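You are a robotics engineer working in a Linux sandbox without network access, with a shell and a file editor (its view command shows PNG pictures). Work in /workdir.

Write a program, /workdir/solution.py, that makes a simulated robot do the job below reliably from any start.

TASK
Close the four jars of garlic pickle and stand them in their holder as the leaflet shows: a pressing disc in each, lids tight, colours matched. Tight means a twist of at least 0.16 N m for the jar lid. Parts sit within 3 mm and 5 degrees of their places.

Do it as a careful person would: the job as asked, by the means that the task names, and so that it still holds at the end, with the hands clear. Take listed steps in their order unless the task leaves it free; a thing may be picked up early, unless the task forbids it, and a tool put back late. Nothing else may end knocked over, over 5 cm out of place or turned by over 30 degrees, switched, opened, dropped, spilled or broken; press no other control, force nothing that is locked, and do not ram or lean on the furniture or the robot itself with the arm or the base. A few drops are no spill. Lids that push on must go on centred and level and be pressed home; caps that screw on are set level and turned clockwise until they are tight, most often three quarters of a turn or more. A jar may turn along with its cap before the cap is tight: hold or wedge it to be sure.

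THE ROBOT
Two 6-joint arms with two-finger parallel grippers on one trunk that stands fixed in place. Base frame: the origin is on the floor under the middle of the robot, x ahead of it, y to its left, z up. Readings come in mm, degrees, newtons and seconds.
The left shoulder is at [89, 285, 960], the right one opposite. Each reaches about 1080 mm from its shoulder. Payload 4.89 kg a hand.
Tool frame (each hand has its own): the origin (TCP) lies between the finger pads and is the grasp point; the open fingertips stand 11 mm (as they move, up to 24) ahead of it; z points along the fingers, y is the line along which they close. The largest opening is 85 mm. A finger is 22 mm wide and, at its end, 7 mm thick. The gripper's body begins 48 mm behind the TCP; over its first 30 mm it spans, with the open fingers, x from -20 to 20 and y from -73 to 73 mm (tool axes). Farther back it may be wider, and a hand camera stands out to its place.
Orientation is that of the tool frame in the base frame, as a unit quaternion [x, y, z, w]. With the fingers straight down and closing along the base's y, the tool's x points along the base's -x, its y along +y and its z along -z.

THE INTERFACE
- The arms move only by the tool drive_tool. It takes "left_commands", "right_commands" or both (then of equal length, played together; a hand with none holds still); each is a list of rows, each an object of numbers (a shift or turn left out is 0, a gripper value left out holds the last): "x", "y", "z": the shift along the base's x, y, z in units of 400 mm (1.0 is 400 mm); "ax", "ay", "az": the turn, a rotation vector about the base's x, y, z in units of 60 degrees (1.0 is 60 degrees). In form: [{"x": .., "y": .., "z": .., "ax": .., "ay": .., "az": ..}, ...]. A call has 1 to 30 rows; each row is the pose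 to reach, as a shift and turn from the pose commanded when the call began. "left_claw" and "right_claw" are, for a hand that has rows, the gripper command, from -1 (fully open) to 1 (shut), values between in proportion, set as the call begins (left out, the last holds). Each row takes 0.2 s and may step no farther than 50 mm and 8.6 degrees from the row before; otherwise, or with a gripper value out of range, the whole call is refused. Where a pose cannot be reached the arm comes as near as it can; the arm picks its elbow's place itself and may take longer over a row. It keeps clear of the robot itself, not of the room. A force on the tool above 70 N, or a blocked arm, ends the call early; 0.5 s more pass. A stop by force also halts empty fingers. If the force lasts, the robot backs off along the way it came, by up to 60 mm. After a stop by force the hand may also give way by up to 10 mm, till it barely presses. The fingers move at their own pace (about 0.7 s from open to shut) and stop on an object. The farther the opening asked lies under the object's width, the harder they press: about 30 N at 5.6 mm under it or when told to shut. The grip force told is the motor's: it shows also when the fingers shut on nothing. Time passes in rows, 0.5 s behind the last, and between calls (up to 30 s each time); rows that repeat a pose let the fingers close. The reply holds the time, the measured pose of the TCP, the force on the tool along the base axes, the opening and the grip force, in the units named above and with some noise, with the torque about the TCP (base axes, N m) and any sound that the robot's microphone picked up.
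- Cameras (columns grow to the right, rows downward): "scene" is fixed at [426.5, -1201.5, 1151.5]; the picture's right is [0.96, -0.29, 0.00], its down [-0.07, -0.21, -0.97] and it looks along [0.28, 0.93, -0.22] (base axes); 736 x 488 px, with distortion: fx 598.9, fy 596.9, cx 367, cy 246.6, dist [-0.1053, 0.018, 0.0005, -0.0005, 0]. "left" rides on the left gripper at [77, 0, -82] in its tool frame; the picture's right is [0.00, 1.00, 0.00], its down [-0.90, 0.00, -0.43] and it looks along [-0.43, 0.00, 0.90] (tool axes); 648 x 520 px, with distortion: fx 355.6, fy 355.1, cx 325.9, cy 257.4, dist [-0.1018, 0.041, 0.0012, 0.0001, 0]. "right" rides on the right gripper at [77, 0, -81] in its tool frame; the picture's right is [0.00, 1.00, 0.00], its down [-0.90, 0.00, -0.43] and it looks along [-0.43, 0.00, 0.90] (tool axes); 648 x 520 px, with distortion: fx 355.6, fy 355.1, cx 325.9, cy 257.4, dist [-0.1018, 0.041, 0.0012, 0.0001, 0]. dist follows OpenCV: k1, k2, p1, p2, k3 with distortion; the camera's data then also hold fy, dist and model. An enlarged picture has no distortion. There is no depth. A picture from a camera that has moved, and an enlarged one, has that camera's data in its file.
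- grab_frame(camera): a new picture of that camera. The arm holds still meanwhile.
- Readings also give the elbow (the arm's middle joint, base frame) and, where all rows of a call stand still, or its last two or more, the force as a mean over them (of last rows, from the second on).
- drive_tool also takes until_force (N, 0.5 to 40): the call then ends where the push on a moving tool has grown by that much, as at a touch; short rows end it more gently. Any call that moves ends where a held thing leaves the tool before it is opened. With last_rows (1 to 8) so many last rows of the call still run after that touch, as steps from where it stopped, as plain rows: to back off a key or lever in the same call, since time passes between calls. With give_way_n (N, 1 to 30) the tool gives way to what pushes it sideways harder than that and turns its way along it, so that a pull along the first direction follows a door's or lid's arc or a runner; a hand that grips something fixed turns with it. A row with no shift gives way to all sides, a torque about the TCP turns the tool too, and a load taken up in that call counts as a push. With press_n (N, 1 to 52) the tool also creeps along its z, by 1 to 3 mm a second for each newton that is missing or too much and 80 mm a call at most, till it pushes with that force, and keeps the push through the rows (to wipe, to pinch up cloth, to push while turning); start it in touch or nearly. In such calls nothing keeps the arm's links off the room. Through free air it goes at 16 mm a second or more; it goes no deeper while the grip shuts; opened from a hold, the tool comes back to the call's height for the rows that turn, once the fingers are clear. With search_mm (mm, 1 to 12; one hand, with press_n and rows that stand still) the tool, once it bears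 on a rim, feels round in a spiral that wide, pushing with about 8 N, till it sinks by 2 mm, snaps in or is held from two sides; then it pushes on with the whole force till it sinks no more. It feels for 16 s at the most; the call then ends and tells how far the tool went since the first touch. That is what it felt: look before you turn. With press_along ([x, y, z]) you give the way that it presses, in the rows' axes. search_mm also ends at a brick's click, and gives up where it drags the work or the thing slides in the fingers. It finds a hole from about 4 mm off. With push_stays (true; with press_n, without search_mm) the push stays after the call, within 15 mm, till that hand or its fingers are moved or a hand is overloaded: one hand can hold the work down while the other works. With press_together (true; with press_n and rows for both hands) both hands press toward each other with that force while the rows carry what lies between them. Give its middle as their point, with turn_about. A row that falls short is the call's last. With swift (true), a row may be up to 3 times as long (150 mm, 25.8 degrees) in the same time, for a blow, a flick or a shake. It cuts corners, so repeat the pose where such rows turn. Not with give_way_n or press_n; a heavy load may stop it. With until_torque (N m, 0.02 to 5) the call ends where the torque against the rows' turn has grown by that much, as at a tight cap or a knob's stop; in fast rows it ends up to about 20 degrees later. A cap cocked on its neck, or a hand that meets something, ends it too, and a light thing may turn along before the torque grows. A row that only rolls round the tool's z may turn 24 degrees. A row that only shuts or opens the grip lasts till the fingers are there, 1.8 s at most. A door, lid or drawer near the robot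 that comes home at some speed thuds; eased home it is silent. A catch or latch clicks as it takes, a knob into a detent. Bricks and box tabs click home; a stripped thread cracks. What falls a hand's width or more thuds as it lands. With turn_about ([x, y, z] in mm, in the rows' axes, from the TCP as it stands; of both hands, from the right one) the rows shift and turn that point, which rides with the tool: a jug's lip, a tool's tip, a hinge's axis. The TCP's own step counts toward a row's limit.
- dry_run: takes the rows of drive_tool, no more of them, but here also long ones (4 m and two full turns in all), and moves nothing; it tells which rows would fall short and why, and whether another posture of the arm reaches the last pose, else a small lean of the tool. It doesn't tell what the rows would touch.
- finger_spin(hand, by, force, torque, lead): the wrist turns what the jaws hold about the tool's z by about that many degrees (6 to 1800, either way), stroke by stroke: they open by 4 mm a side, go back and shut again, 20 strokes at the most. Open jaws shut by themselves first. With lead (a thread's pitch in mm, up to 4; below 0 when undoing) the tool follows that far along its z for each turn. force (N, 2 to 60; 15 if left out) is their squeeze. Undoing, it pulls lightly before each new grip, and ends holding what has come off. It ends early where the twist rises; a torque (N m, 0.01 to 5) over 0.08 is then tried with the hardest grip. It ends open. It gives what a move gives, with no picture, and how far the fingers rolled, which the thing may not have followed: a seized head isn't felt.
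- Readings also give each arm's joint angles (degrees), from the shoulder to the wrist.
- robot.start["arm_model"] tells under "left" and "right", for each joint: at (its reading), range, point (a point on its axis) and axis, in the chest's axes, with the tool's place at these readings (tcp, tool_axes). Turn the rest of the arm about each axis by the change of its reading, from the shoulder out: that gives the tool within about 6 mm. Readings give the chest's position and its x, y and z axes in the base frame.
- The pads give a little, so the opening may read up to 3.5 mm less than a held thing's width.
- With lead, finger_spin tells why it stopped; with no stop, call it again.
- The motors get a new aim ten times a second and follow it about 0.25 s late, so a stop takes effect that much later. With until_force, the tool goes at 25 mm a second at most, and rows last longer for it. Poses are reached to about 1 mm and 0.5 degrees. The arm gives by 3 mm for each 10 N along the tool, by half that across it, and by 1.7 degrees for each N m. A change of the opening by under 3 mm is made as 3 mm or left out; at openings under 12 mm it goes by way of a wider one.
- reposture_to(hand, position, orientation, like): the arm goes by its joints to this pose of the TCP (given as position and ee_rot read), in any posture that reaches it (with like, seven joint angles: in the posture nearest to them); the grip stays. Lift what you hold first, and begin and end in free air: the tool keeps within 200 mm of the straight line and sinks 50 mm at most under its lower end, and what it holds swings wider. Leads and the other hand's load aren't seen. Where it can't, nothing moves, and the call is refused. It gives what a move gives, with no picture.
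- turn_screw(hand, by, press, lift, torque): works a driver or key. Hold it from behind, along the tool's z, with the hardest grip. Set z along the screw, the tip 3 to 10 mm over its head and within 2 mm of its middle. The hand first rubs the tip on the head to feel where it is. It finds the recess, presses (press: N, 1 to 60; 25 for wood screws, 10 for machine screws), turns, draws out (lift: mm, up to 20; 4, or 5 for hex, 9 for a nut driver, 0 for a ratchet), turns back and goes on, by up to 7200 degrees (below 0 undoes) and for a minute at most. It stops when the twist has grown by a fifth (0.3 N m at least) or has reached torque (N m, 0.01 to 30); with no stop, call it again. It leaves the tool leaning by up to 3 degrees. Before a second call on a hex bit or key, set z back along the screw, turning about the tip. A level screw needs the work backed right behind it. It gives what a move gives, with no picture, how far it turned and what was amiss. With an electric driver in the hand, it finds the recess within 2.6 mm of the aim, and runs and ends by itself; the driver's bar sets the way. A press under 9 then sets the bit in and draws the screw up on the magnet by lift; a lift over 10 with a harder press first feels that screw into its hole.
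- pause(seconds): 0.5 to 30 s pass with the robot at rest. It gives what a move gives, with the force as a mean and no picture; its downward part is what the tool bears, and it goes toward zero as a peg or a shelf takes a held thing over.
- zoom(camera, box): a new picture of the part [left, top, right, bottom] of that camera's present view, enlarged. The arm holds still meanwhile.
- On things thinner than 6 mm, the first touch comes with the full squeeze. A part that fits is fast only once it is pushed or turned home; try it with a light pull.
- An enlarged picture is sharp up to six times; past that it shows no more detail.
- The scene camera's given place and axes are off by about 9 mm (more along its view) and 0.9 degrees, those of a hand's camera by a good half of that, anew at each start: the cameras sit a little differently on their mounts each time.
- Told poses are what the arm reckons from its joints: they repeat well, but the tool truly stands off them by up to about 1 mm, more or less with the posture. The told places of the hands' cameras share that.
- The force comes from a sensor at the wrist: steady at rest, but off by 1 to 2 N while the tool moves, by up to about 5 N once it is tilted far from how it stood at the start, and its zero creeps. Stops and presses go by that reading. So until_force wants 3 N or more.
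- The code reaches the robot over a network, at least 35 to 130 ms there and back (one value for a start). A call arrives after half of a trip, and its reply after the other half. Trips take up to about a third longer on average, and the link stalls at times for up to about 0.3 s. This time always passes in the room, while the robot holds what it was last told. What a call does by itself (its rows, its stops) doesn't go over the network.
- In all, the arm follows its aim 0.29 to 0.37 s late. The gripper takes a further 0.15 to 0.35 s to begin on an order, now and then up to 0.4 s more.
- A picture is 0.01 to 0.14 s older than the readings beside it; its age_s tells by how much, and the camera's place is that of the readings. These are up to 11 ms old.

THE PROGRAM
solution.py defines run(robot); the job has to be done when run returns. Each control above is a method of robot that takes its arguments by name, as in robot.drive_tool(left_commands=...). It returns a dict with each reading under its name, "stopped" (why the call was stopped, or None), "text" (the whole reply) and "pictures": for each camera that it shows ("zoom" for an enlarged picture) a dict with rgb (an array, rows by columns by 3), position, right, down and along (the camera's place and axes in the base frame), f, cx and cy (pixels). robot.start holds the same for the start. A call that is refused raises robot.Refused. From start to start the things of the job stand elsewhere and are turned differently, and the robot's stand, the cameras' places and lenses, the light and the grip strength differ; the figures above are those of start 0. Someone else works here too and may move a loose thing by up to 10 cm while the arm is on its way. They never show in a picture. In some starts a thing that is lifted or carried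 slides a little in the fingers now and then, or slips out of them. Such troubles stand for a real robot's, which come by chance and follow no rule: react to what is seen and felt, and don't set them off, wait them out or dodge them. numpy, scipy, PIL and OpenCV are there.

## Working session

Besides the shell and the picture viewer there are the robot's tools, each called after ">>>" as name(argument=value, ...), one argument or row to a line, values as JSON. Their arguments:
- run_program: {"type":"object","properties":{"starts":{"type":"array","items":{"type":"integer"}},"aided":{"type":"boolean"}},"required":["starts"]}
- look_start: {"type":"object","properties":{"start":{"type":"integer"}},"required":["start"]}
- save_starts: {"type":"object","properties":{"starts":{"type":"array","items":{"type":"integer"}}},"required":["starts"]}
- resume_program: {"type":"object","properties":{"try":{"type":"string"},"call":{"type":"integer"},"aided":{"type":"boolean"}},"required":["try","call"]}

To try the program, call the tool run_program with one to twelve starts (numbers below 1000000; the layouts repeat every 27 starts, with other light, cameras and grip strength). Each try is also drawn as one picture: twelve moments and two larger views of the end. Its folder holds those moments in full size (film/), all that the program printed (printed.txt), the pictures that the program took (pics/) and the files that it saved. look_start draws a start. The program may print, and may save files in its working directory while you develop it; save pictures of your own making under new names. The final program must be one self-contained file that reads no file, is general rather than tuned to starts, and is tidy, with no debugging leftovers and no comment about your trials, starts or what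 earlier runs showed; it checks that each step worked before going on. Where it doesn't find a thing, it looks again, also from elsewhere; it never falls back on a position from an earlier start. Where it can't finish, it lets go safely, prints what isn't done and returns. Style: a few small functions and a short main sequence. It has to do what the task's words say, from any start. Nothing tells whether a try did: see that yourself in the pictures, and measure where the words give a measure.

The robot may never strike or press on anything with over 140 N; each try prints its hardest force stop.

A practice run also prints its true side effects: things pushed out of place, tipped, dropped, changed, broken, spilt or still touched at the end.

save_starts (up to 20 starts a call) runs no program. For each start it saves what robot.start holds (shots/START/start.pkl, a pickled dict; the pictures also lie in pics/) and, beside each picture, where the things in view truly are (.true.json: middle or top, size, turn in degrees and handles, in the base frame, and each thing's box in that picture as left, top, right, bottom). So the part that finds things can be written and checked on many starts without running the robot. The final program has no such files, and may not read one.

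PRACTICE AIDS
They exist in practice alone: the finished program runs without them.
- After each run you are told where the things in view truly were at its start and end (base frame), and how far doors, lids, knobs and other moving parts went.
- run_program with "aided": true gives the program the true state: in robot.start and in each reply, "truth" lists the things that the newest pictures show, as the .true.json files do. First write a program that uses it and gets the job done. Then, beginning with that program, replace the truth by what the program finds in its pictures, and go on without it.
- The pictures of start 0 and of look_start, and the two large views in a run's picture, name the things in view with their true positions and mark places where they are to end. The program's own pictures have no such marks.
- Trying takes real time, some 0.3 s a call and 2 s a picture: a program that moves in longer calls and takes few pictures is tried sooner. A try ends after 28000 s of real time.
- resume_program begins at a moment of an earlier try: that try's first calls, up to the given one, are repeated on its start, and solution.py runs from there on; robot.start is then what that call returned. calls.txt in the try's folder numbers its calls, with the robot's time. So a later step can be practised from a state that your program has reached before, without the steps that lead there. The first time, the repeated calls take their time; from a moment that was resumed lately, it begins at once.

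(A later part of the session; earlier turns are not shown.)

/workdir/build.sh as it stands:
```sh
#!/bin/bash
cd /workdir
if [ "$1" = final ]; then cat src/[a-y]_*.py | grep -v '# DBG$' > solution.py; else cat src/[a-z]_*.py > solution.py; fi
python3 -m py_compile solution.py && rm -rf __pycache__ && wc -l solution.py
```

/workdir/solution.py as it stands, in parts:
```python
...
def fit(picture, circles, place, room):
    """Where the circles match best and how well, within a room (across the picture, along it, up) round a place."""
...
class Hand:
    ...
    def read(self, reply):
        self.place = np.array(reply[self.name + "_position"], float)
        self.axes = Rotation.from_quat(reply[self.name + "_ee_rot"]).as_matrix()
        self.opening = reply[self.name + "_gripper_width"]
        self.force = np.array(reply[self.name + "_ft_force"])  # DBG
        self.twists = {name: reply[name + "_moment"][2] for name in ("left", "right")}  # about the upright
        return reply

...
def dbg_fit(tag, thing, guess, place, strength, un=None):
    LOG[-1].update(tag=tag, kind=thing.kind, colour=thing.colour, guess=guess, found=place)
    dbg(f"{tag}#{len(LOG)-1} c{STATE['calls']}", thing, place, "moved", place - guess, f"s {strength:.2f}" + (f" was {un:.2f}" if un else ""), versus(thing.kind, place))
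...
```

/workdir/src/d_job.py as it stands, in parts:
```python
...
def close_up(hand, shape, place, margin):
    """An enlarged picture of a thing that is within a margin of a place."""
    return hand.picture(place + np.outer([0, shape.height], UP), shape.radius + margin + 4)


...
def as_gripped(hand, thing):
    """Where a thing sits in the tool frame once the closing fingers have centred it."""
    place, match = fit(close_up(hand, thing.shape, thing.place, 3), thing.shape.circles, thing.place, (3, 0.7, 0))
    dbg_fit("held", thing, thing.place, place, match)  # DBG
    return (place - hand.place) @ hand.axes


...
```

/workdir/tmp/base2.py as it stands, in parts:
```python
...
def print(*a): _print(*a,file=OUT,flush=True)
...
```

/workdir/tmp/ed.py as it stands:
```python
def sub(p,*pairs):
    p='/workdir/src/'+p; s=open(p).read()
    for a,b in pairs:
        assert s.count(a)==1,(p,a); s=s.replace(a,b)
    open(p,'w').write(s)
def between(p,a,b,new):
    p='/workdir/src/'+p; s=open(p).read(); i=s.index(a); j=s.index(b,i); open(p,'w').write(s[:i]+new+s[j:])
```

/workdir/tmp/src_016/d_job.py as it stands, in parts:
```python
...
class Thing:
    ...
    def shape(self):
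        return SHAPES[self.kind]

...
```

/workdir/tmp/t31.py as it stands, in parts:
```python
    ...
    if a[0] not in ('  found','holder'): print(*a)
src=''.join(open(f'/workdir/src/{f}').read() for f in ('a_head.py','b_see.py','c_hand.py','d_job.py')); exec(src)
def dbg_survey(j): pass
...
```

```bash
cd /workdir; grep -v "found \(red\|green\|blue\|yellow\)\|inside" runs/034_start123/out.txt | cut -c1-330; ./build.sh
```

```text
292 holder [880.  62. -74.] [881.7  62.7 -74.8]
292   found white [ 858. -368.] 1.0
292   found white [ 966. -328.] 1.0
292   found white [924. 334.] 0.77
292 survey#11 [('disc', 'yellow', 924, 334), ('disc', 'green', 966, -328), ('disc', 'blue', 858, -368), ('lid', 'red', 906, 276), ('lid', 'yellow', 892, -226), ('lid', 'green', 900, -144), ('lid', 'blue', 1006, 274)]
292 == add_disc yellow
292 plan -3.4 left [-46.  25. 180.] [-46.  25. 180.]
302 look#12 c29 yellow disc [922.1 346.2 740. ] moved [-1.9 12.2  0. ] s 0.58 err [-1.9 12.2 14. ] tilt 130 yaw -116
302 SETBACK the yellow disc is not where it should be
302 truth [('holder', 874, 60, 752, -75, 0), ('jar', 854, 167, 785, -124, 0), ('disc', 858, -368, 749, -72, 0), ('jar', 872, 97, 785, -105, 0), ('disc', 924, 334, 750, -116, 130), ('jar', 891, 27, 785, -93, 0), ('disc', 965, -329, 749, -106, 0), ('jar', 910, -43, 785, -65, 0), ('disc', 855, 167, 815, -87, 0), ('lid', 906, 276, 7
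333 holder [880.  62. -74.] [881.7  62.7 -74.8]
333   found white [ 858. -368.] 1.0
333   found white [ 966. -328.] 1.0
333   found white [924. 334.] 0.77
333   overturned? 0.74 [919.2 334.8 754.5] [ 75. -13. -64.]
333 survey#24 [('disc', 'yellow', 918, 334), ('disc', 'green', 966, -328), ('disc', 'blue', 858, -368), ('lid', 'red', 906, 276), ('lid', 'yellow', 894, -226), ('lid', 'green', 900, -144), ('lid', 'blue', 1006, 274)]
333 == set_upright yellow
333 righting yellow disc 315.4 left [-200.  -30.  180.] 0
384 righted [670.3  29.9 772. ] [ 0.4 -0.1  1. ]
418 holder [880.  62. -74.] [881.7  62.7 -74.8]
418   found white [ 966. -328.] 1.0
418   found white [ 858. -368.] 1.0
418   overturned? 0.65 [682.2  23.8 754.5] [-68.  32. -64.]
418 survey#36 [('disc', 'yellow', 683, 23), ('disc', 'green', 966, -328), ('disc', 'blue', 858, -368), ('lid', 'red', 906, 276), ('lid', 'yellow', 892, -226), ('lid', 'green', 900, -144), ('lid', 'blue', 1006, 274)]
418 == set_upright yellow
418 righting yellow disc 58.3 left [-210.  -35.  180.] 55.59140515146669
471 righted [669.5  29.6 762.6] [-0.1 -1.3  0.7]
506 holder [880.  62. -74.] [881.7  62.7 -74.8]
506   found white [ 858. -368.] 1.0
506   found white [ 966. -328.] 1.0
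506   found white [676.  26.] 1.0
506 survey#48 [('disc', 'yellow', 676, 26), ('disc', 'green', 966, -328), ('disc', 'blue', 858, -368), ('lid', 'red', 906, 276), ('lid', 'yellow', 892, -226), ('lid', 'green', 900, -144), ('lid', 'blue', 1006, 274)]
506 == add_disc yellow
506 plan -0.3 left [-46.  25. 180.] [-46.  25. 180.]
518 look#49 c154 yellow disc [676.5  25.3 740. ] moved [ 0.5 -0.7  0. ] s 1.05 err [-0.5  0.3  0. ] tilt 0 yaw -105
523 held#50 c158 yellow disc [676.9  25.5 740. ] moved [0.4 0.2 0. ] s 0.86 err [-0.1 -0.5  0. ] tilt 0 yaw -105
526 held#51 c161 yellow disc [676.4  24.9 880.6] moved [0. 0. 0.] s 0.90 was 0.87 err [-0.6 -0.1  1.6] tilt 0 yaw -103
529 look#52 c163 yellow jar [871.6  96.6 746. ] moved [-0.7 -0.9  0. ] s 0.89 err [-0.4 -0.4  0. ] tilt 0 yaw -105
530 held#53 c165 yellow disc [870.8  96.2 880.1] moved [0. 0. 0.] s 0.93 was 0.92 err [-0.2  0.2  1.1] tilt 0 yaw -103
536 down yellow disc [0.2 0.5 5.2] [-0.6  0.5  1.7]
539 searched {} [0.1 0.8 4.4] [-1.6  0.2  8.4]
544 SETBACK the yellow disc is not between the fingers
544 truth [('holder', 874, 60, 752, -75, 0), ('jar', 854, 167, 785, -124, 0), ('disc', 858, -368, 749, -72, 0), ('jar', 873, 97, 785, -106, 0), ('disc', 873, 96, 815, -107, 0), ('jar', 891, 27, 785, -93, 0), ('disc', 965, -329, 749, -106, 0), ('jar', 910, -43, 785, -65, 0), ('disc', 855, 167, 815, -87, 0), ('lid', 906, 276, 747,
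572 holder [880.  62. -74.] [881.7  62.7 -74.8]
572   found white [ 858. -368.] 1.0
572   found white [ 966. -328.] 1.0
572   overturned? 0.26 [1194.2  214.2  754.5] [ -1. -27. -64.]
572 survey#65 [('disc', 'green', 966, -328), ('disc', 'blue', 858, -368), ('lid', 'red', 906, 276), ('lid', 'yellow', 892, -226), ('lid', 'green', 900, -144), ('lid', 'blue', 1006, 274)]
572 == add_disc yellow
572 plan -0.5 left [-46.  25. 180.]
582 look#66 c200 yellow disc [872.8  96.1 806. ] moved [ 0.5 -1.4  0. ] s 1.03 err [-0.2  0.1  0. ] tilt 0 yaw -107
582 truth [('holder', 874, 60, 752, -75, 0), ('jar', 854, 167, 785, -124, 0), ('disc', 858, -368, 749, -72, 0), ('jar', 873, 97, 785, -106, 0), ('disc', 873, 96, 815, -107, 0), ('jar', 891, 27, 785, -93, 0), ('disc', 965, -329, 749, -106, 0), ('jar', 910, -43, 785, -65, 0), ('disc', 855, 167, 815, -87, 0), ('lid', 906, 276, 747,
582 end; calls 201 real 312
1046 solution.py
```

```bash
cd /workdir; ./build.sh final; awk 'length>120{print FILENAME": "FNR}' solution.py; grep -n "dbg\|DBG\|truth\|open(\|pickle\.\|TODO\|start [0-9]" solution.py; python3 -m pyflakes solution.py 2>&1 | head; python3 - <<'E'
import ast,collections,re
s=open('/workdir/solution.py').read(); t=ast.parse(s)
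names=[n.name for n in ast.walk(t) if isinstance(n,(ast.FunctionDef,ast.ClassDef))]
names+=[x.id for n in t.body if isinstance(n,ast.Assign) for g in n.targets for x in ast.walk(g) if isinstance(x,ast.Name)]
names+=[a.asname or a.name for n in t.body if isinstance(n,(ast.Import,ast.ImportFrom)) for a in n.names]
names+=[n.attr for n in ast.walk(t) if isinstance(n,ast.Attribute) and isinstance(n.ctx,ast.Store)]
print([n for n in set(names) if len(re.findall(r'\b'+n+r'\b',s))<2])
for f in ast.walk(t):
    if isinstance(f,ast.FunctionDef):
        st={x.id for x in ast.walk(f) if isinstance(x,ast.Name) and isinstance(x.ctx,ast.Store)}|{a.arg for a in f.args.args}
        ld={x.id for x in ast.walk(f) if isinstance(x,ast.Name) and isinstance(x.ctx,ast.Load)}
        if st-ld-{'_','self'}: print(f.name,st-ld)
print(sorted(((f.end_lineno-f.lineno+1,f.name) for f in ast.walk(t) if isinstance(f,ast.FunctionDef)),reverse=True)[:8])
E
```

```text
975 solution.py
python3.13: No module named pyflakes
['__str__', 'run']
as_gripped {'match'}
[(34, 'tighten'), (27, 'find_loose'), (27, 'carry'), (24, 'screw'), (20, 'plan'), (20, 'find_fallen'), (19, 'plan_righting'), (19, 'locate')]
```

```bash
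cd /workdir; python3 - <<'E'
exec(open('tmp/ed.py').read())
sub('d_job.py',('''    place, match = fit(close_up(hand, thing.shape, thing.place, 3), thing.shape.circles, thing.place, (3, 0.7, 0))
    dbg_fit("held", thing, thing.place, place, match)  # DBG''','''    place, _ = fit(close_up(hand, thing.shape, thing.place, 3), thing.shape.circles, thing.place, (3, 0.7, 0))
    dbg_fit("held", thing, thing.place, place, _)  # DBG'''))
E
./build.sh final; cp solution.py tmp/final_035.py; md5sum solution.py; tail -12 solution.py
```

```text
975 solution.py
622c61319ef17192792c5da71c8144c7  solution.py
                print(f"Not done: the {jar.colour} jar lacks {lacks[jar.kind]}.")
            if not jar.seated:
                print(f"Not done: the {jar.colour} jar is not in its well.")


def run(robot):
    job = Job(robot)
    if job.work():
        for jar in job.jars:  # look once more that each is in its well
            jar.seated, jar.place = False, None
        job.work()
    job.finish()
```

>>> run_program(
  starts=[200,201,202,203,204,205,206,207,208,209,210,211],
  aided=false,
)

```text
start 200: the program ran to its end; ended at 1239 s after 769 calls; force stops 0; side effects: none; picture: runs/035_start200/film.png
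truly, at the start (base frame, mm): wooden jar holder middle [855.0, 57.0, 752.0], turned -91.0 degrees; pickle jar middle [763.0, -171.0, 779.0], turned -100.0 degrees; pressing disc middle [761.0, -339.0, 749.0], turned -75.0 degrees; pickle jar middle [739.0, 274.0, 779.0], turned -97.0 degrees; pressing disc middle [819.0, 365.0, 749.0], turned -89.0 degrees; pickle jar middle [734.0, 163.0, 779.0], turned -57.0 degrees; pressing disc middle [1017.0, -231.0, 749.0], turned -125.0 degrees; pickle jar middle [773.0, -264.0, 779.0], turned -97.0 degrees; pressing disc middle [949.0, 467.0, 749.0], turned -99.0 degrees; jar lid middle [959.0, 232.0, 747.0], turned -88.0 degrees; jar lid middle [884.0, -245.0, 747.0], turned -105.0 degrees; jar lid middle [992.0, -111.0, 747.0], turned -90.0 degrees; jar lid middle [943.0, 338.0, 747.0], turned -85.0 degrees
truly, at the end (base frame, mm): wooden jar holder middle [856.0, 57.0, 752.0], turned -91.0 degrees; pickle jar middle [864.0, 165.0, 785.0], turned -101.0 degrees; pressing disc middle [862.0, -51.0, 815.0], turned -85.0 degrees; pickle jar middle [864.0, 93.0, 785.0], turned -119.0 degrees; pressing disc middle [864.0, 93.0, 815.0], turned -88.0 degrees; pickle jar middle [863.0, 20.0, 785.0], turned -75.0 degrees; pressing disc middle [863.0, 21.0, 815.0], turned -126.0 degrees; pickle jar middle [862.0, -51.0, 785.0], turned -107.0 degrees; pressing disc middle [864.0, 165.0, 815.0], turned -100.0 degrees; jar lid middle [864.0, 165.0, 822.0], turned -89.0 degrees; jar lid middle [864.0, 93.0, 822.0], turned -105.0 degrees; jar lid middle [863.0, 20.0, 822.0], turned -92.0 degrees; jar lid middle [862.0, -51.0, 822.0], turned -95.0 degrees

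start 201: the program ran to its end; ended at 1312 s after 830 calls; force stops 0; side effects: none; picture: runs/035_start201/film.png
truly, at the start (base frame, mm): wooden jar holder middle [872.0, 58.0, 752.0], turned -111.0 degrees; pickle jar middle [843.0, -151.0, 779.0], turned -118.0 degrees; pressing disc middle [780.0, -300.0, 749.0], turned -90.0 degrees; pickle jar middle [858.0, 359.0, 779.0], turned -82.0 degrees; pressing disc middle [724.0, 349.0, 749.0], turned -112.0 degrees; pickle jar middle [849.0, 263.0, 779.0], turned -87.0 degrees; pressing disc middle [979.0, -247.0, 749.0], turned -121.0 degrees; pickle jar middle [792.0, -237.0, 779.0], turned -95.0 degrees; pressing disc middle [852.0, 469.0, 749.0], turned -55.0 degrees; jar lid middle [958.0, 268.0, 747.0], turned -80.0 degrees; jar lid middle [876.0, -239.0, 747.0], turned -66.0 degrees; jar lid middle [1010.0, -154.0, 747.0], turned -89.0 degrees; jar lid middle [969.0, 359.0, 747.0], turned -81.0 degrees
truly, at the end (base frame, mm): wooden jar holder middle [871.0, 58.0, 752.0], turned -111.0 degrees; pickle jar middle [917.0, 156.0, 785.0], turned -122.0 degrees; pressing disc middle [841.0, -46.0, 815.0], turned -86.0 degrees; pickle jar middle [892.0, 89.0, 785.0], turned -132.0 degrees; pressing disc middle [917.0, 156.0, 815.0], turned -111.0 degrees; pickle jar middle [866.0, 21.0, 785.0], turned -128.0 degrees; pickle jar middle [841.0, -46.0, 785.0], turned -92.0 degrees; jar lid middle [917.0, 156.0, 822.0], turned -80.0 degrees; jar lid middle [892.0, 89.0, 822.0], turned -72.0 degrees; jar lid middle [866.0, 21.0, 822.0], turned -89.0 degrees; jar lid middle [841.0, -46.0, 822.0], turned -93.0 degrees
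Setback: the left hand did not get there: stopped in row 6 (left hand): the held thing left the tool; the commanded pose is now the measured one.
Setback: the left hand did not get there: stopped in row 3 (left hand): the held thing left the tool; the commanded pose is now the measured one.

start 202: the program ran to its end; ended at 1509 s after 935 calls; force stops 0; side effects: none; picture: runs/035_start202/film.png
truly, at the start (base frame, mm): wooden jar holder middle [907.0, 58.0, 752.0], turned -106.0 degrees; pickle jar middle [802.0, -157.0, 779.0], turned -129.0 degrees; pressing disc middle [743.0, -233.0, 749.0], turned -105.0 degrees; pickle jar middle [791.0, 349.0, 779.0], turned -88.0 degrees; pressing disc middle [855.0, 455.0, 749.0], turned -118.0 degrees; pickle jar middle [754.0, 224.0, 779.0], turned -100.0 degrees; pressing disc middle [857.0, -339.0, 749.0], turned -111.0 degrees; pickle jar middle [836.0, -250.0, 779.0], turned -58.0 degrees; pressing disc middle [962.0, 452.0, 749.0], turned -66.0 degrees; jar lid middle [997.0, 267.0, 747.0], turned -108.0 degrees; jar lid middle [965.0, -255.0, 747.0], turned -85.0 degrees; jar lid middle [926.0, -156.0, 747.0], turned -64.0 degrees; jar lid middle [852.0, 271.0, 747.0], turned -90.0 degrees
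truly, at the end (base frame, mm): wooden jar holder middle [906.0, 59.0, 752.0], turned -106.0 degrees; pickle jar middle [943.0, 161.0, 785.0], turned -126.0 degrees; pressing disc middle [902.0, 21.0, 815.0], turned -121.0 degrees; pickle jar middle [923.0, 91.0, 785.0], turned 9.0 degrees; pickle jar middle [903.0, 21.0, 785.0], turned -147.0 degrees; pressing disc middle [884.0, -48.0, 815.0], turned -112.0 degrees; pickle jar middle [884.0, -48.0, 785.0], turned -58.0 degrees; jar lid middle [943.0, 161.0, 822.0], turned -107.0 degrees; jar lid middle [923.0, 91.0, 822.0], turned 44.0 degrees; jar lid middle [903.0, 21.0, 822.0], turned -73.0 degrees; jar lid middle [884.0, -48.0, 822.0], turned -99.0 degrees
Setback: the left hand did not get there: stopped in row 4 (left hand): the held thing left the tool; the commanded pose is now the measured one.
Setback: the yellow closed jar is not where it should be.
Setback: the right hand did not get there: stopped in row 5 (right hand): the held thing left the tool; the commanded pose is now the measured one.
Setback: the green capped jar is not between the fingers.

start 203: the program ran to its end; ended at 1416 s after 841 calls; force stops 0; side effects: none; picture: runs/035_start203/film.png
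truly, at the start (base frame, mm): wooden jar holder middle [892.0, 45.0, 752.0], turned -98.0 degrees; pickle jar middle [777.0, -181.0, 779.0], turned -116.0 degrees; pressing disc middle [761.0, -300.0, 749.0], turned -60.0 degrees; pickle jar middle [761.0, 283.0, 779.0], turned -130.0 degrees; pressing disc middle [790.0, 368.0, 749.0], turned -84.0 degrees; pickle jar middle [747.0, 186.0, 779.0], turned -114.0 degrees; pressing disc middle [877.0, -319.0, 749.0], turned -53.0 degrees; pickle jar middle [860.0, -206.0, 779.0], turned -86.0 degrees; pressing disc middle [911.0, 397.0, 749.0], turned -109.0 degrees; jar lid middle [871.0, 308.0, 747.0], turned -103.0 degrees; jar lid middle [992.0, -267.0, 747.0], turned -86.0 degrees; jar lid middle [956.0, -175.0, 747.0], turned -67.0 degrees; jar lid middle [950.0, 256.0, 747.0], turned -69.0 degrees
truly, at the end (base frame, mm): wooden jar holder middle [892.0, 45.0, 752.0], turned -98.0 degrees; pickle jar middle [915.0, 151.0, 785.0], turned -117.0 degrees; pressing disc middle [895.0, 9.0, 815.0], turned -61.0 degrees; pickle jar middle [905.0, 80.0, 785.0], turned 63.0 degrees; pressing disc middle [906.0, 79.0, 815.0], turned 175.0 degrees; pickle jar middle [895.0, 8.0, 785.0], turned -138.0 degrees; pressing disc middle [885.0, -63.0, 815.0], turned -57.0 degrees; pickle jar middle [886.0, -63.0, 785.0], turned -90.0 degrees; pressing disc middle [914.0, 152.0, 815.0], turned -109.0 degrees; jar lid middle [915.0, 151.0, 822.0], turned -103.0 degrees; jar lid middle [905.0, 80.0, 822.0], turned 139.0 degrees; jar lid middle [895.0, 8.0, 822.0], turned -67.0 degrees; jar lid middle [886.0, -63.0, 822.0], turned -72.0 degrees
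Setback: the green jar is not where it should be.
Setback: the left hand did not get there: stopped in row 5 (left hand): the held thing left the tool; the commanded pose is now the measured one.

start 204: the program ran to its end; ended at 1116 s after 817 calls; force stops 0; side effects: none; picture: runs/035_start204/film.png
truly, at the start (base frame, mm): wooden jar holder middle [874.0, 60.0, 752.0], turned -75.0 degrees; pickle jar middle [789.0, -148.0, 779.0], turned -125.0 degrees; pressing disc middle [858.0, -368.0, 749.0], turned -72.0 degrees; pickle jar middle [837.0, 351.0, 779.0], turned -97.0 degrees; pressing disc middle [915.0, 336.0, 749.0], turned -83.0 degrees; pickle jar middle [742.0, 133.0, 779.0], turned -85.0 degrees; pressing disc middle [965.0, -329.0, 749.0], turned -106.0 degrees; pickle jar middle [756.0, -254.0, 779.0], turned -80.0 degrees; pressing disc middle [972.0, 347.0, 749.0], turned -87.0 degrees; jar lid middle [906.0, 276.0, 747.0], turned -91.0 degrees; jar lid middle [893.0, -228.0, 747.0], turned -95.0 degrees; jar lid middle [901.0, -144.0, 747.0], turned -89.0 degrees; jar lid middle [1006.0, 275.0, 747.0], turned -70.0 degrees
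truly, at the end (base frame, mm): wooden jar holder middle [874.0, 60.0, 752.0], turned -75.0 degrees; pickle jar middle [855.0, 167.0, 785.0], turned -125.0 degrees; pressing disc middle [858.0, -368.0, 749.0], turned -72.0 degrees; pickle jar middle [873.0, 97.0, 785.0], turned -105.0 degrees; pressing disc middle [697.0, 188.0, 749.0], turned 180.0 degrees; pickle jar middle [891.0, 27.0, 785.0], turned -93.0 degrees; pressing disc middle [965.0, -329.0, 749.0], turned -106.0 degrees; pickle jar middle [910.0, -42.0, 785.0], turned -64.0 degrees; pressing disc middle [855.0, 168.0, 816.0], turned 36.0 degrees; jar lid middle [906.0, 276.0, 747.0], turned -91.0 degrees; jar lid middle [893.0, -228.0, 747.0], turned -95.0 degrees; jar lid middle [901.0, -144.0, 747.0], turned -89.0 degrees
Setback: the left hand did not get there: stopped in row 7 (left hand): the held thing left the tool; the commanded pose is now the measured one.
Setback: the left hand did not get there: stopped in row 6 (left hand): the held thing left the tool; the commanded pose is now the measured one.
Setback: the red disc is not between the fingers.
Setback: the red disc is not where it should be.
Setback: the red disc is not where it should be.
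Setback: the red disc is not where it should be.
Setback: the red disc is not where it should be.
Setback: the red disc is not where it should be.
Setback: the red disc is not where it should be.
Setback: the red disc is not where it should be.
Setback: the red disc is not where it should be.
Setback: the red disc is not where it should be.
Setback: the red disc is not where it should be.
Setback: the red disc is not where it should be.
Setback: the red disc is not where it should be.
Setback: the red disc is not where it should be.
Setback: the red disc is not where it should be.
Setback: the red disc is not where it should be.
Setback: the red disc is not where it should be.
Setback: the red disc is not where it should be.
Setback: the red disc is not where it should be.
Setback: the red disc is not where it should be.
Setback: the red disc is not where it should be.
Setback: the red disc is not where it should be.
Not done: the red jar lacks a disc and a lid.
Not done: the yellow jar lacks a disc and a lid.
Not done: the green jar lacks a disc and a lid.
Not done: the blue jar lacks a disc and a lid.

start 205: the program ran to its end; ended at 1673 s after 1064 calls; force stops 0; side effects: none; picture: runs/035_start205/film.png
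truly, at the start (base frame, mm): wooden jar holder middle [861.0, 51.0, 752.0], turned -100.0 degrees; pickle jar middle [840.0, -157.0, 779.0], turned -104.0 degrees; pressing disc middle [872.0, -325.0, 749.0], turned -96.0 degrees; pickle jar middle [854.0, 352.0, 779.0], turned -83.0 degrees; pressing disc middle [758.0, 403.0, 749.0], turned -113.0 degrees; pickle jar middle [820.0, 259.0, 779.0], turned -89.0 degrees; pressing disc middle [808.0, -346.0, 749.0], turned -107.0 degrees; pickle jar middle [737.0, -197.0, 779.0], turned -107.0 degrees; pressing disc middle [824.0, 432.0, 749.0], turned -57.0 degrees; jar lid middle [956.0, 266.0, 747.0], turned -113.0 degrees; jar lid middle [1035.0, -193.0, 747.0], turned -120.0 degrees; jar lid middle [933.0, -186.0, 747.0], turned -121.0 degrees; jar lid middle [976.0, 349.0, 747.0], turned -90.0 degrees
truly, at the end (base frame, mm): wooden jar holder middle [863.0, 50.0, 752.0], turned -100.0 degrees; pickle jar middle [890.0, 154.0, 785.0], turned -100.0 degrees; pressing disc middle [865.0, 12.0, 815.0], turned -134.0 degrees; pickle jar middle [877.0, 84.0, 785.0], turned 27.0 degrees; pressing disc middle [878.0, 82.0, 815.0], turned 117.0 degrees; pickle jar middle [865.0, 13.0, 785.0], turned -127.0 degrees; pressing disc middle [854.0, -59.0, 815.0], turned -106.0 degrees; pickle jar middle [853.0, -58.0, 785.0], turned -108.0 degrees; jar lid middle [890.0, 154.0, 822.0], turned -107.0 degrees; jar lid middle [877.0, 84.0, 822.0], turned 37.0 degrees; jar lid middle [865.0, 13.0, 822.0], turned -128.0 degrees; jar lid middle [853.0, -58.0, 822.0], turned -103.0 degrees
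Setback: the right hand did not get there: stopped in row 3 (right hand): the held thing left the tool; the commanded pose is now the measured one.
Setback: the fallen green disc is out of reach.
Setback: the fallen green disc is out of reach.
Setback: the red lid is not where it should be.
Setback: the left hand did not get there: stopped in row 5 (left hand): the held thing left the tool; the commanded pose is now the measured one.
Setback: the yellow closed jar is not where it should be.
Setback: the left hand did not get there: stopped in row 5 (left hand): the held thing left the tool; the commanded pose is now the measured one.

start 206: the program ran to its end; ended at 1270 s after 778 calls; force stops 0; side effects: none; picture: runs/035_start206/film.png
truly, at the start (base frame, mm): wooden jar holder middle [905.0, 58.0, 752.0], turned -82.0 degrees; pickle jar middle [776.0, -79.0, 779.0], turned -88.0 degrees; pressing disc middle [879.0, -250.0, 749.0], turned -61.0 degrees; pickle jar middle [807.0, 355.0, 779.0], turned -100.0 degrees; pressing disc middle [721.0, 341.0, 749.0], turned -58.0 degrees; pickle jar middle [845.0, 266.0, 779.0], turned -63.0 degrees; pressing disc middle [919.0, -370.0, 749.0], turned -55.0 degrees; pickle jar middle [778.0, -221.0, 779.0], turned -51.0 degrees; pressing disc middle [916.0, 468.0, 749.0], turned -78.0 degrees; jar lid middle [928.0, 254.0, 747.0], turned -89.0 degrees; jar lid middle [869.0, -172.0, 747.0], turned -84.0 degrees; jar lid middle [961.0, -175.0, 747.0], turned -126.0 degrees; jar lid middle [947.0, 347.0, 747.0], turned -81.0 degrees
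truly, at the end (base frame, mm): wooden jar holder middle [906.0, 55.0, 752.0], turned -83.0 degrees; pickle jar middle [900.0, 164.0, 785.0], turned -89.0 degrees; pressing disc middle [920.0, 21.0, 815.0], turned -62.0 degrees; pickle jar middle [910.0, 93.0, 785.0], turned -116.0 degrees; pressing disc middle [910.0, 92.0, 815.0], turned -59.0 degrees; pickle jar middle [919.0, 21.0, 785.0], turned -79.0 degrees; pressing disc middle [929.0, -51.0, 815.0], turned -48.0 degrees; pickle jar middle [928.0, -52.0, 785.0], turned -35.0 degrees; pressing disc middle [900.0, 164.0, 815.0], turned -79.0 degrees; jar lid middle [900.0, 164.0, 822.0], turned -82.0 degrees; jar lid middle [910.0, 93.0, 822.0], turned -86.0 degrees; jar lid middle [919.0, 21.0, 822.0], turned -127.0 degrees; jar lid middle [928.0, -52.0, 822.0], turned -75.0 degrees
Setback: the red jar is not where it should be.

start 207: the program ran to its end; ended at 1283 s after 815 calls; force stops 0; side effects: none; picture: runs/035_start207/film.png
truly, at the start (base frame, mm): wooden jar holder middle [834.0, 58.0, 752.0], turned -85.0 degrees; pickle jar middle [835.0, -147.0, 779.0], turned -109.0 degrees; pressing disc middle [842.0, -345.0, 749.0], turned -66.0 degrees; pickle jar middle [768.0, 355.0, 779.0], turned -93.0 degrees; pressing disc middle [861.0, 454.0, 749.0], turned -58.0 degrees; pickle jar middle [869.0, 262.0, 779.0], turned -88.0 degrees; pressing disc middle [917.0, -364.0, 749.0], turned -76.0 degrees; pickle jar middle [840.0, -240.0, 779.0], turned -78.0 degrees; pressing disc middle [964.0, 344.0, 749.0], turned -52.0 degrees; jar lid middle [943.0, 206.0, 747.0], turned -95.0 degrees; jar lid middle [941.0, -179.0, 747.0], turned -67.0 degrees; jar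 lid middle [1056.0, 347.0, 747.0], turned -82.0 degrees
truly, at the end (base frame, mm): wooden jar holder middle [835.0, 58.0, 752.0], turned -86.0 degrees; pickle jar middle [835.0, 165.0, 785.0], turned -108.0 degrees; pressing disc middle [845.0, 22.0, 815.0], turned -63.0 degrees; pickle jar middle [840.0, 94.0, 785.0], turned -108.0 degrees; pressing disc middle [835.0, 165.0, 815.0], turned -58.0 degrees; pickle jar middle [846.0, 22.0, 785.0], turned -104.0 degrees; pressing disc middle [851.0, -50.0, 815.0], turned -77.0 degrees; pickle jar middle [852.0, -50.0, 785.0], turned -70.0 degrees; pressing disc middle [841.0, 93.0, 815.0], turned -51.0 degrees; jar lid middle [835.0, 165.0, 822.0], turned -95.0 degrees; jar lid middle [840.0, 94.0, 822.0], turned -84.0 degrees; jar lid middle [846.0, 22.0, 822.0], turned -68.0 degrees; jar lid middle [852.0, -50.0, 822.0], turned -114.0 degrees
Setback: the yellow jar is not where it should be.
Setback: the blue jar is not where it should be.

start 208: the program ran to its end; ended at 1255 s after 791 calls; force stops 0; side effects: none; picture: runs/035_start208/film.png
truly, at the start (base frame, mm): wooden jar holder middle [896.0, 49.0, 752.0], turned -112.0 degrees; pickle jar middle [772.0, -184.0, 779.0], turned -115.0 degrees; pressing disc middle [964.0, -258.0, 749.0], turned -74.0 degrees; pickle jar middle [771.0, 367.0, 779.0], turned -88.0 degrees; pressing disc middle [944.0, 366.0, 749.0], turned -77.0 degrees; pickle jar middle [746.0, 188.0, 779.0], turned -61.0 degrees; pressing disc middle [890.0, -343.0, 749.0], turned -71.0 degrees; pickle jar middle [780.0, -270.0, 779.0], turned -65.0 degrees; pressing disc middle [839.0, 411.0, 749.0], turned -79.0 degrees; jar lid middle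 [874.0, 251.0, 747.0], turned -79.0 degrees; jar lid middle [869.0, -227.0, 747.0], turned -105.0 degrees; jar lid middle [947.0, -165.0, 747.0], turned -100.0 degrees; jar lid middle [1030.0, 252.0, 747.0], turned -109.0 degrees
truly, at the end (base frame, mm): wooden jar holder middle [898.0, 48.0, 752.0], turned -111.0 degrees; pickle jar middle [946.0, 146.0, 785.0], turned -114.0 degrees; pickle jar middle [919.0, 79.0, 785.0], turned -129.0 degrees; pressing disc middle [920.0, 79.0, 815.0], turned -78.0 degrees; pickle jar middle [893.0, 12.0, 785.0], turned -99.0 degrees; pressing disc middle [868.0, -55.0, 815.0], turned -72.0 degrees; pickle jar middle [867.0, -56.0, 785.0], turned -65.0 degrees; pressing disc middle [945.0, 146.0, 815.0], turned -79.0 degrees; jar lid middle [946.0, 146.0, 822.0], turned -79.0 degrees; jar lid middle [919.0, 79.0, 822.0], turned -106.0 degrees; jar lid middle [893.0, 12.0, 822.0], turned -99.0 degrees; jar lid middle [867.0, -56.0, 822.0], turned -126.0 degrees
Setback: the yellow jar is not where it should be.

start 209: the program ran to its end; ended at 1290 s after 782 calls; force stops 0; side effects: none; picture: runs/035_start209/film.png
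truly, at the start (base frame, mm): wooden jar holder middle [869.0, 53.0, 752.0], turned -86.0 degrees; pickle jar middle [828.0, -164.0, 779.0], turned -101.0 degrees; pressing disc middle [739.0, -310.0, 749.0], turned -77.0 degrees; pickle jar middle [863.0, 349.0, 779.0], turned -94.0 degrees; pressing disc middle [793.0, 450.0, 749.0], turned -70.0 degrees; pickle jar middle [779.0, 265.0, 779.0], turned -72.0 degrees; pressing disc middle [989.0, -349.0, 749.0], turned -60.0 degrees; pickle jar middle [830.0, -255.0, 779.0], turned -66.0 degrees; pressing disc middle [937.0, 390.0, 749.0], turned -68.0 degrees; jar lid middle [859.0, 269.0, 747.0], turned -92.0 degrees; jar lid middle [929.0, -239.0, 747.0], turned -77.0 degrees; jar lid middle [978.0, -81.0, 747.0], turned -67.0 degrees; jar lid middle [954.0, 260.0, 747.0], turned -66.0 degrees
truly, at the end (base frame, mm): wooden jar holder middle [870.0, 53.0, 752.0], turned -86.0 degrees; pickle jar middle [869.0, 161.0, 785.0], turned -106.0 degrees; pickle jar middle [876.0, 89.0, 785.0], turned -110.0 degrees; pressing disc middle [870.0, 160.0, 815.0], turned -88.0 degrees; pickle jar middle [881.0, 18.0, 785.0], turned -89.0 degrees; pressing disc middle [886.0, -54.0, 815.0], turned -61.0 degrees; pickle jar middle [886.0, -54.0, 785.0], turned -59.0 degrees; pressing disc middle [876.0, 89.0, 815.0], turned -68.0 degrees; jar lid middle [869.0, 161.0, 822.0], turned -97.0 degrees; jar lid middle [876.0, 89.0, 822.0], turned -77.0 degrees; jar lid middle [881.0, 18.0, 822.0], turned -100.0 degrees; jar lid middle [886.0, -54.0, 822.0], turned -67.0 degrees
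Setback: the left hand did not get there: stopped in row 6 (left hand): the held thing left the tool; the commanded pose is now the measured one.

start 210: the program ran to its end; ended at 1279 s after 755 calls; force stops 0; side effects: none; picture: runs/035_start210/film.png
truly, at the start (base frame, mm): wooden jar holder middle [840.0, 58.0, 752.0], turned -88.0 degrees; pickle jar middle [805.0, -156.0, 779.0], turned -78.0 degrees; pressing disc middle [764.0, -305.0, 749.0], turned -98.0 degrees; pickle jar middle [751.0, 369.0, 779.0], turned -65.0 degrees; pressing disc middle [835.0, 361.0, 749.0], turned -92.0 degrees; pickle jar middle [851.0, 282.0, 779.0], turned -77.0 degrees; pressing disc middle [921.0, -343.0, 749.0], turned -72.0 degrees; pickle jar middle [861.0, -243.0, 779.0], turned -75.0 degrees; pressing disc middle [917.0, 429.0, 749.0], turned -84.0 degrees; jar lid middle [970.0, 222.0, 747.0], turned -114.0 degrees; jar lid middle [972.0, -249.0, 747.0], turned -117.0 degrees; jar lid middle [939.0, -160.0, 747.0], turned -108.0 degrees; jar lid middle [958.0, 329.0, 747.0], turned -73.0 degrees
truly, at the end (base frame, mm): wooden jar holder middle [839.0, 59.0, 752.0], turned -88.0 degrees; pickle jar middle [844.0, 168.0, 785.0], turned -79.0 degrees; pickle jar middle [846.0, 96.0, 785.0], turned -80.0 degrees; pressing disc middle [847.0, 96.0, 815.0], turned -93.0 degrees; pickle jar middle [847.0, 23.0, 785.0], turned -101.0 degrees; pressing disc middle [850.0, -50.0, 815.0], turned -67.0 degrees; pickle jar middle [850.0, -49.0, 785.0], turned -61.0 degrees; pressing disc middle [844.0, 168.0, 815.0], turned -85.0 degrees; jar lid middle [844.0, 168.0, 822.0], turned -115.0 degrees; jar lid middle [846.0, 96.0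, 822.0], turned -117.0 degrees; jar lid middle [847.0, 23.0, 822.0], turned -116.0 degrees; jar lid middle [850.0, -49.0, 822.0], turned -67.0 degrees

start 211: the program ran to its end; ended at 1228 s after 763 calls; force stops 0; side effects: none; picture: runs/035_start211/film.png
truly, at the start (base frame, mm): wooden jar holder middle [853.0, 63.0, 752.0], turned -93.0 degrees; pickle jar middle [740.0, -143.0, 779.0], turned -102.0 degrees; pressing disc middle [761.0, -279.0, 749.0], turned -70.0 degrees; pickle jar middle [833.0, 345.0, 779.0], turned -104.0 degrees; pressing disc middle [865.0, 437.0, 749.0], turned -101.0 degrees; pickle jar middle [976.0, 190.0, 779.0], turned -96.0 degrees; pressing disc middle [859.0, -309.0, 749.0], turned -82.0 degrees; pickle jar middle [847.0, -201.0, 779.0], turned -80.0 degrees; pressing disc middle [963.0, 452.0, 749.0], turned -65.0 degrees; jar lid middle [964.0, 273.0, 747.0], turned -73.0 degrees; jar lid middle [925.0, -244.0, 747.0], turned -96.0 degrees; jar lid middle [951.0, -159.0, 747.0], turned -70.0 degrees; jar lid middle [965.0, 357.0, 747.0], turned -77.0 degrees
truly, at the end (base frame, mm): wooden jar holder middle [854.0, 63.0, 752.0], turned -93.0 degrees; pickle jar middle [869.0, 171.0, 785.0], turned -95.0 degrees; pressing disc middle [859.0, 26.0, 815.0], turned -72.0 degrees; pickle jar middle [864.0, 98.0, 785.0], turned -131.0 degrees; pressing disc middle [865.0, 97.0, 815.0], turned -103.0 degrees; pickle jar middle [859.0, 27.0, 785.0], turned -120.0 degrees; pressing disc middle [855.0, -45.0, 815.0], turned -83.0 degrees; pickle jar middle [855.0, -45.0, 785.0], turned -81.0 degrees; pressing disc middle [869.0, 171.0, 815.0], turned -57.0 degrees; jar lid middle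 [869.0, 171.0, 822.0], turned -66.0 degrees; jar lid middle [864.0, 98.0, 822.0], turned -98.0 degrees; jar lid middle [859.0, 27.0, 822.0], turned -70.0 degrees; jar lid middle [855.0, -45.0, 822.0], turned -78.0 degrees
```

```bash
cd /workdir; ls runs/035_start204 runs/035_start204/film; ls runs/035_start204/pics | wc -l; ls runs/035_start204/pics | sed -n 1,400p | grep png | tr '\n' ' ' | cut -c1-3000
```

```text
runs/035_start204:
calls.txt
film
film.png
pics
printed.txt
solution.py

runs/035_start204/film:
00_0s.png
01_40s.png
02_82s.png
03_124s.png
04_179s.png
05_250s.png
06_389s.png
07_538s.png
08_706s.png
09_829s.png
10_975s.png
11_1116s.png
710
000_left.png 000_right.png 000_scene.png 003_left.png 006_left.png 010_left.png 013_left.png 016_left.png 019_left.png 021_left.png 023_left.png 026_left.png 028_left.png 032_right.png 035_right.png 039_right.png 042_right.png 045_right.png 048_right.png 050_right.png 052_right.png 055_right.png 057_right.png 061_zoom.png 066_zoom.png 070_zoom.png 072_zoom.png 074_zoom.png 080_zoom.png 084_zoom.png 089_zoom.png 094_zoom.png 097_zoom.png 100_zoom.png 102_zoom.png 109_zoom.png 113_zoom.png 117_zoom.png 121_zoom.png 123_zoom.png 125_zoom.png 132_zoom.png 137_zoom.png 141_zoom.png 145_zoom.png 147_zoom.png 149_zoom.png 156_zoom.png 161_zoom.png 165_zoom.png 168_zoom.png 174_left.png 176_left.png 178_left.png 180_left.png 183_left.png 185_left.png 188_right.png 190_right.png 192_right.png 194_right.png 197_right.png 199_right.png 204_zoom.png 208_zoom.png 215_left.png 217_left.png 219_left.png 221_left.png 223_left.png 225_left.png 228_right.png 231_right.png 233_right.png 235_right.png 237_right.png 239_right.png 244_zoom.png 248_zoom.png 251_zoom.png 253_zoom.png 255_zoom.png 264_left.png 266_left.png 268_left.png 270_left.png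 272_left.png 274_left.png 278_right.png 280_right.png 282_right.png 284_right.png 286_right.png 288_right.png 292_zoom.png 294_left.png 296_left.png 298_left.png 300_left.png 302_left.png 304_left.png 308_right.png 310_right.png 312_right.png 314_right.png 316_right.png 318_right.png 321_zoom.png 324_left.png 326_left.png 328_left.png 330_left.png 332_left.png 334_left.png 337_right.png 339_right.png 341_right.png 343_right.png 346_right.png 348_right.png 351_zoom.png 353_left.png 355_left.png 357_left.png 359_left.png 362_left.png 364_left.png 367_right.png 369_right.png 371_right.png 373_right.png 375_right.png 377_right.png 381_zoom.png 383_left.png 385_left.png 387_left.png 389_left.png 391_left.png 393_left.png 396_right.png 398_right.png 400_right.png 402_right.png 405_right.png 407_right.png 410_zoom.png 412_left.png 414_left.png 416_left.png 418_left.png 420_left.png 422_left.png 426_right.png 428_right.png 430_right.png 432_right.png 434_right.png 436_right.png 439_zoom.png 441_left.png 443_left.png 445_left.png 448_left.png 450_left.png 452_left.png 455_right.png 457_right.png 459_right.png 461_right.png 463_right.png 465_right.png 468_zoom.png 471_left.png 473_left.png 475_left.png 477_left.png 479_left.png 481_left.png 484_right.png 486_right.png 488_right.png 490_right.png 492_right.png 494_right.png 498_zoom.png 500_left.png 502_left.png 504_left.png 506_left.png 508_left.png 510_left.png 513_right.png 515_right.png 517_right.png 519_right.png 521_right.png 523_right.png 527_zoom.png 529_left.png 
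```

View /workdir/runs/035_start204/film.png

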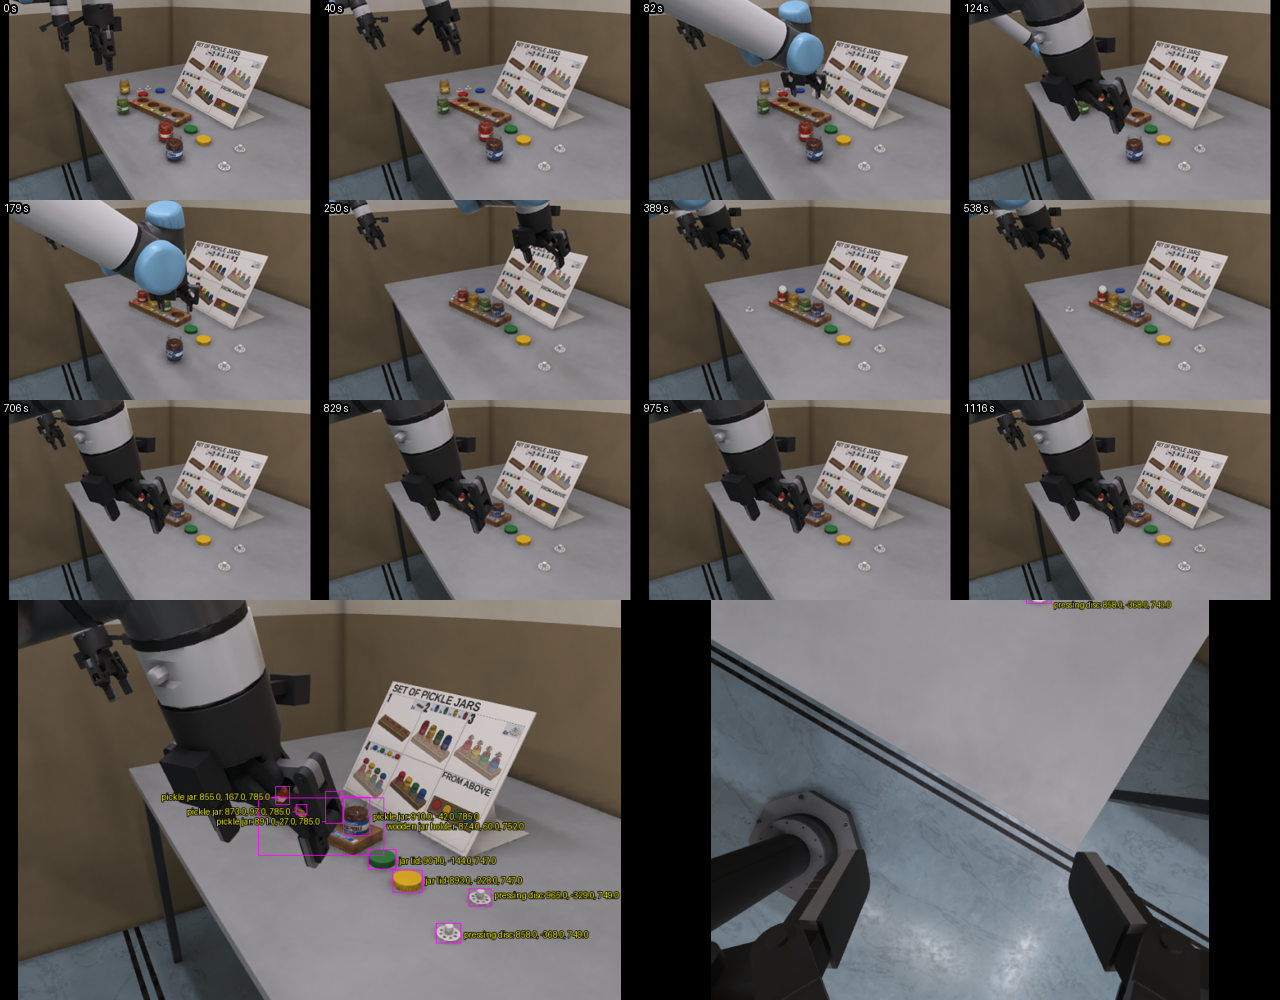

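```bash
cd /workdir; cat > tmp/pv.py <<'E'
import sys,cv2,numpy as np,glob
run=sys.argv[1]; cols=int(sys.argv[2]); w=int(sys.argv[3]); R=[]
for n in sys.argv[4:]:
    f=glob.glob(f'/workdir/runs/{run}/pics/{int(n):03d}_*.png')[0]; im=cv2.imread(f); im=cv2.resize(im,(w,int(w*0.8)),interpolation=cv2.INTER_AREA); cv2.putText(im,n,(3,14),0,.5,(0,255,255)); R.append(im)
while len(R)%cols: R.append(R[0]*0)
cv2.imwrite('/workdir/tmp/m.png',np.vstack([np.hstack(R[i:i+cols]) for i in range(0,len(R),cols)]))
E
python3 tmp/pv.py 035_start204 4 380 161 165 168 204 208 244 248 251 253 255 292 321; sed -n 160,172p runs/035_start204/calls.txt; sed -n 200,264p runs/035_start204/calls.txt | grep -v grab_frame | awk '{printf "%s:%s:%s  ", $1,$2,substr($4,1,1)}'
```

```text
160 246.1 s drive_tool
161 246.2 s grab_frame
162 247.9 s drive_tool
163 248.0 s grab_frame
164 250.4 s drive_tool
165 250.5 s grab_frame
166 252.2 s drive_tool
167 252.3 s grab_frame
168 254.1 s drive_tool
169 254.2 s grab_frame
170 259.8 s drive_tool
171 262.7 s drive_tool
172 264.6 s drive_tool
201:299.0:d  203:300.8:d  205:302.7:d  207:308.6:d  208:311.3:d  209:313.2:d  210:313.4:z  211:314.5:d  212:316.2:d  213:317.7:d  214:317.8:z  215:319.6:d  216:321.5:d  217:321.6:z  218:323.0:d  219:323.1:z  220:324.5:d  221:324.6:z  222:326.1:d  223:327.6:d  224:330.7:d  225:332.5:d  226:333.8:d  227:335.1:d  228:337.4:d  230:339.2:d  232:341.1:d  234:343.6:d  236:345.5:d  238:347.3:d  240:349.0:d  241:352.2:d  243:354.0:d  245:355.9:d  247:358.3:d  249:360.1:d  251:362.0:d  253:368.8:d  254:371.9:d  255:372.0:z  256:374.6:d  258:376.4:d  260:378.2:d  262:380.7:d  264:382.5:d  
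```

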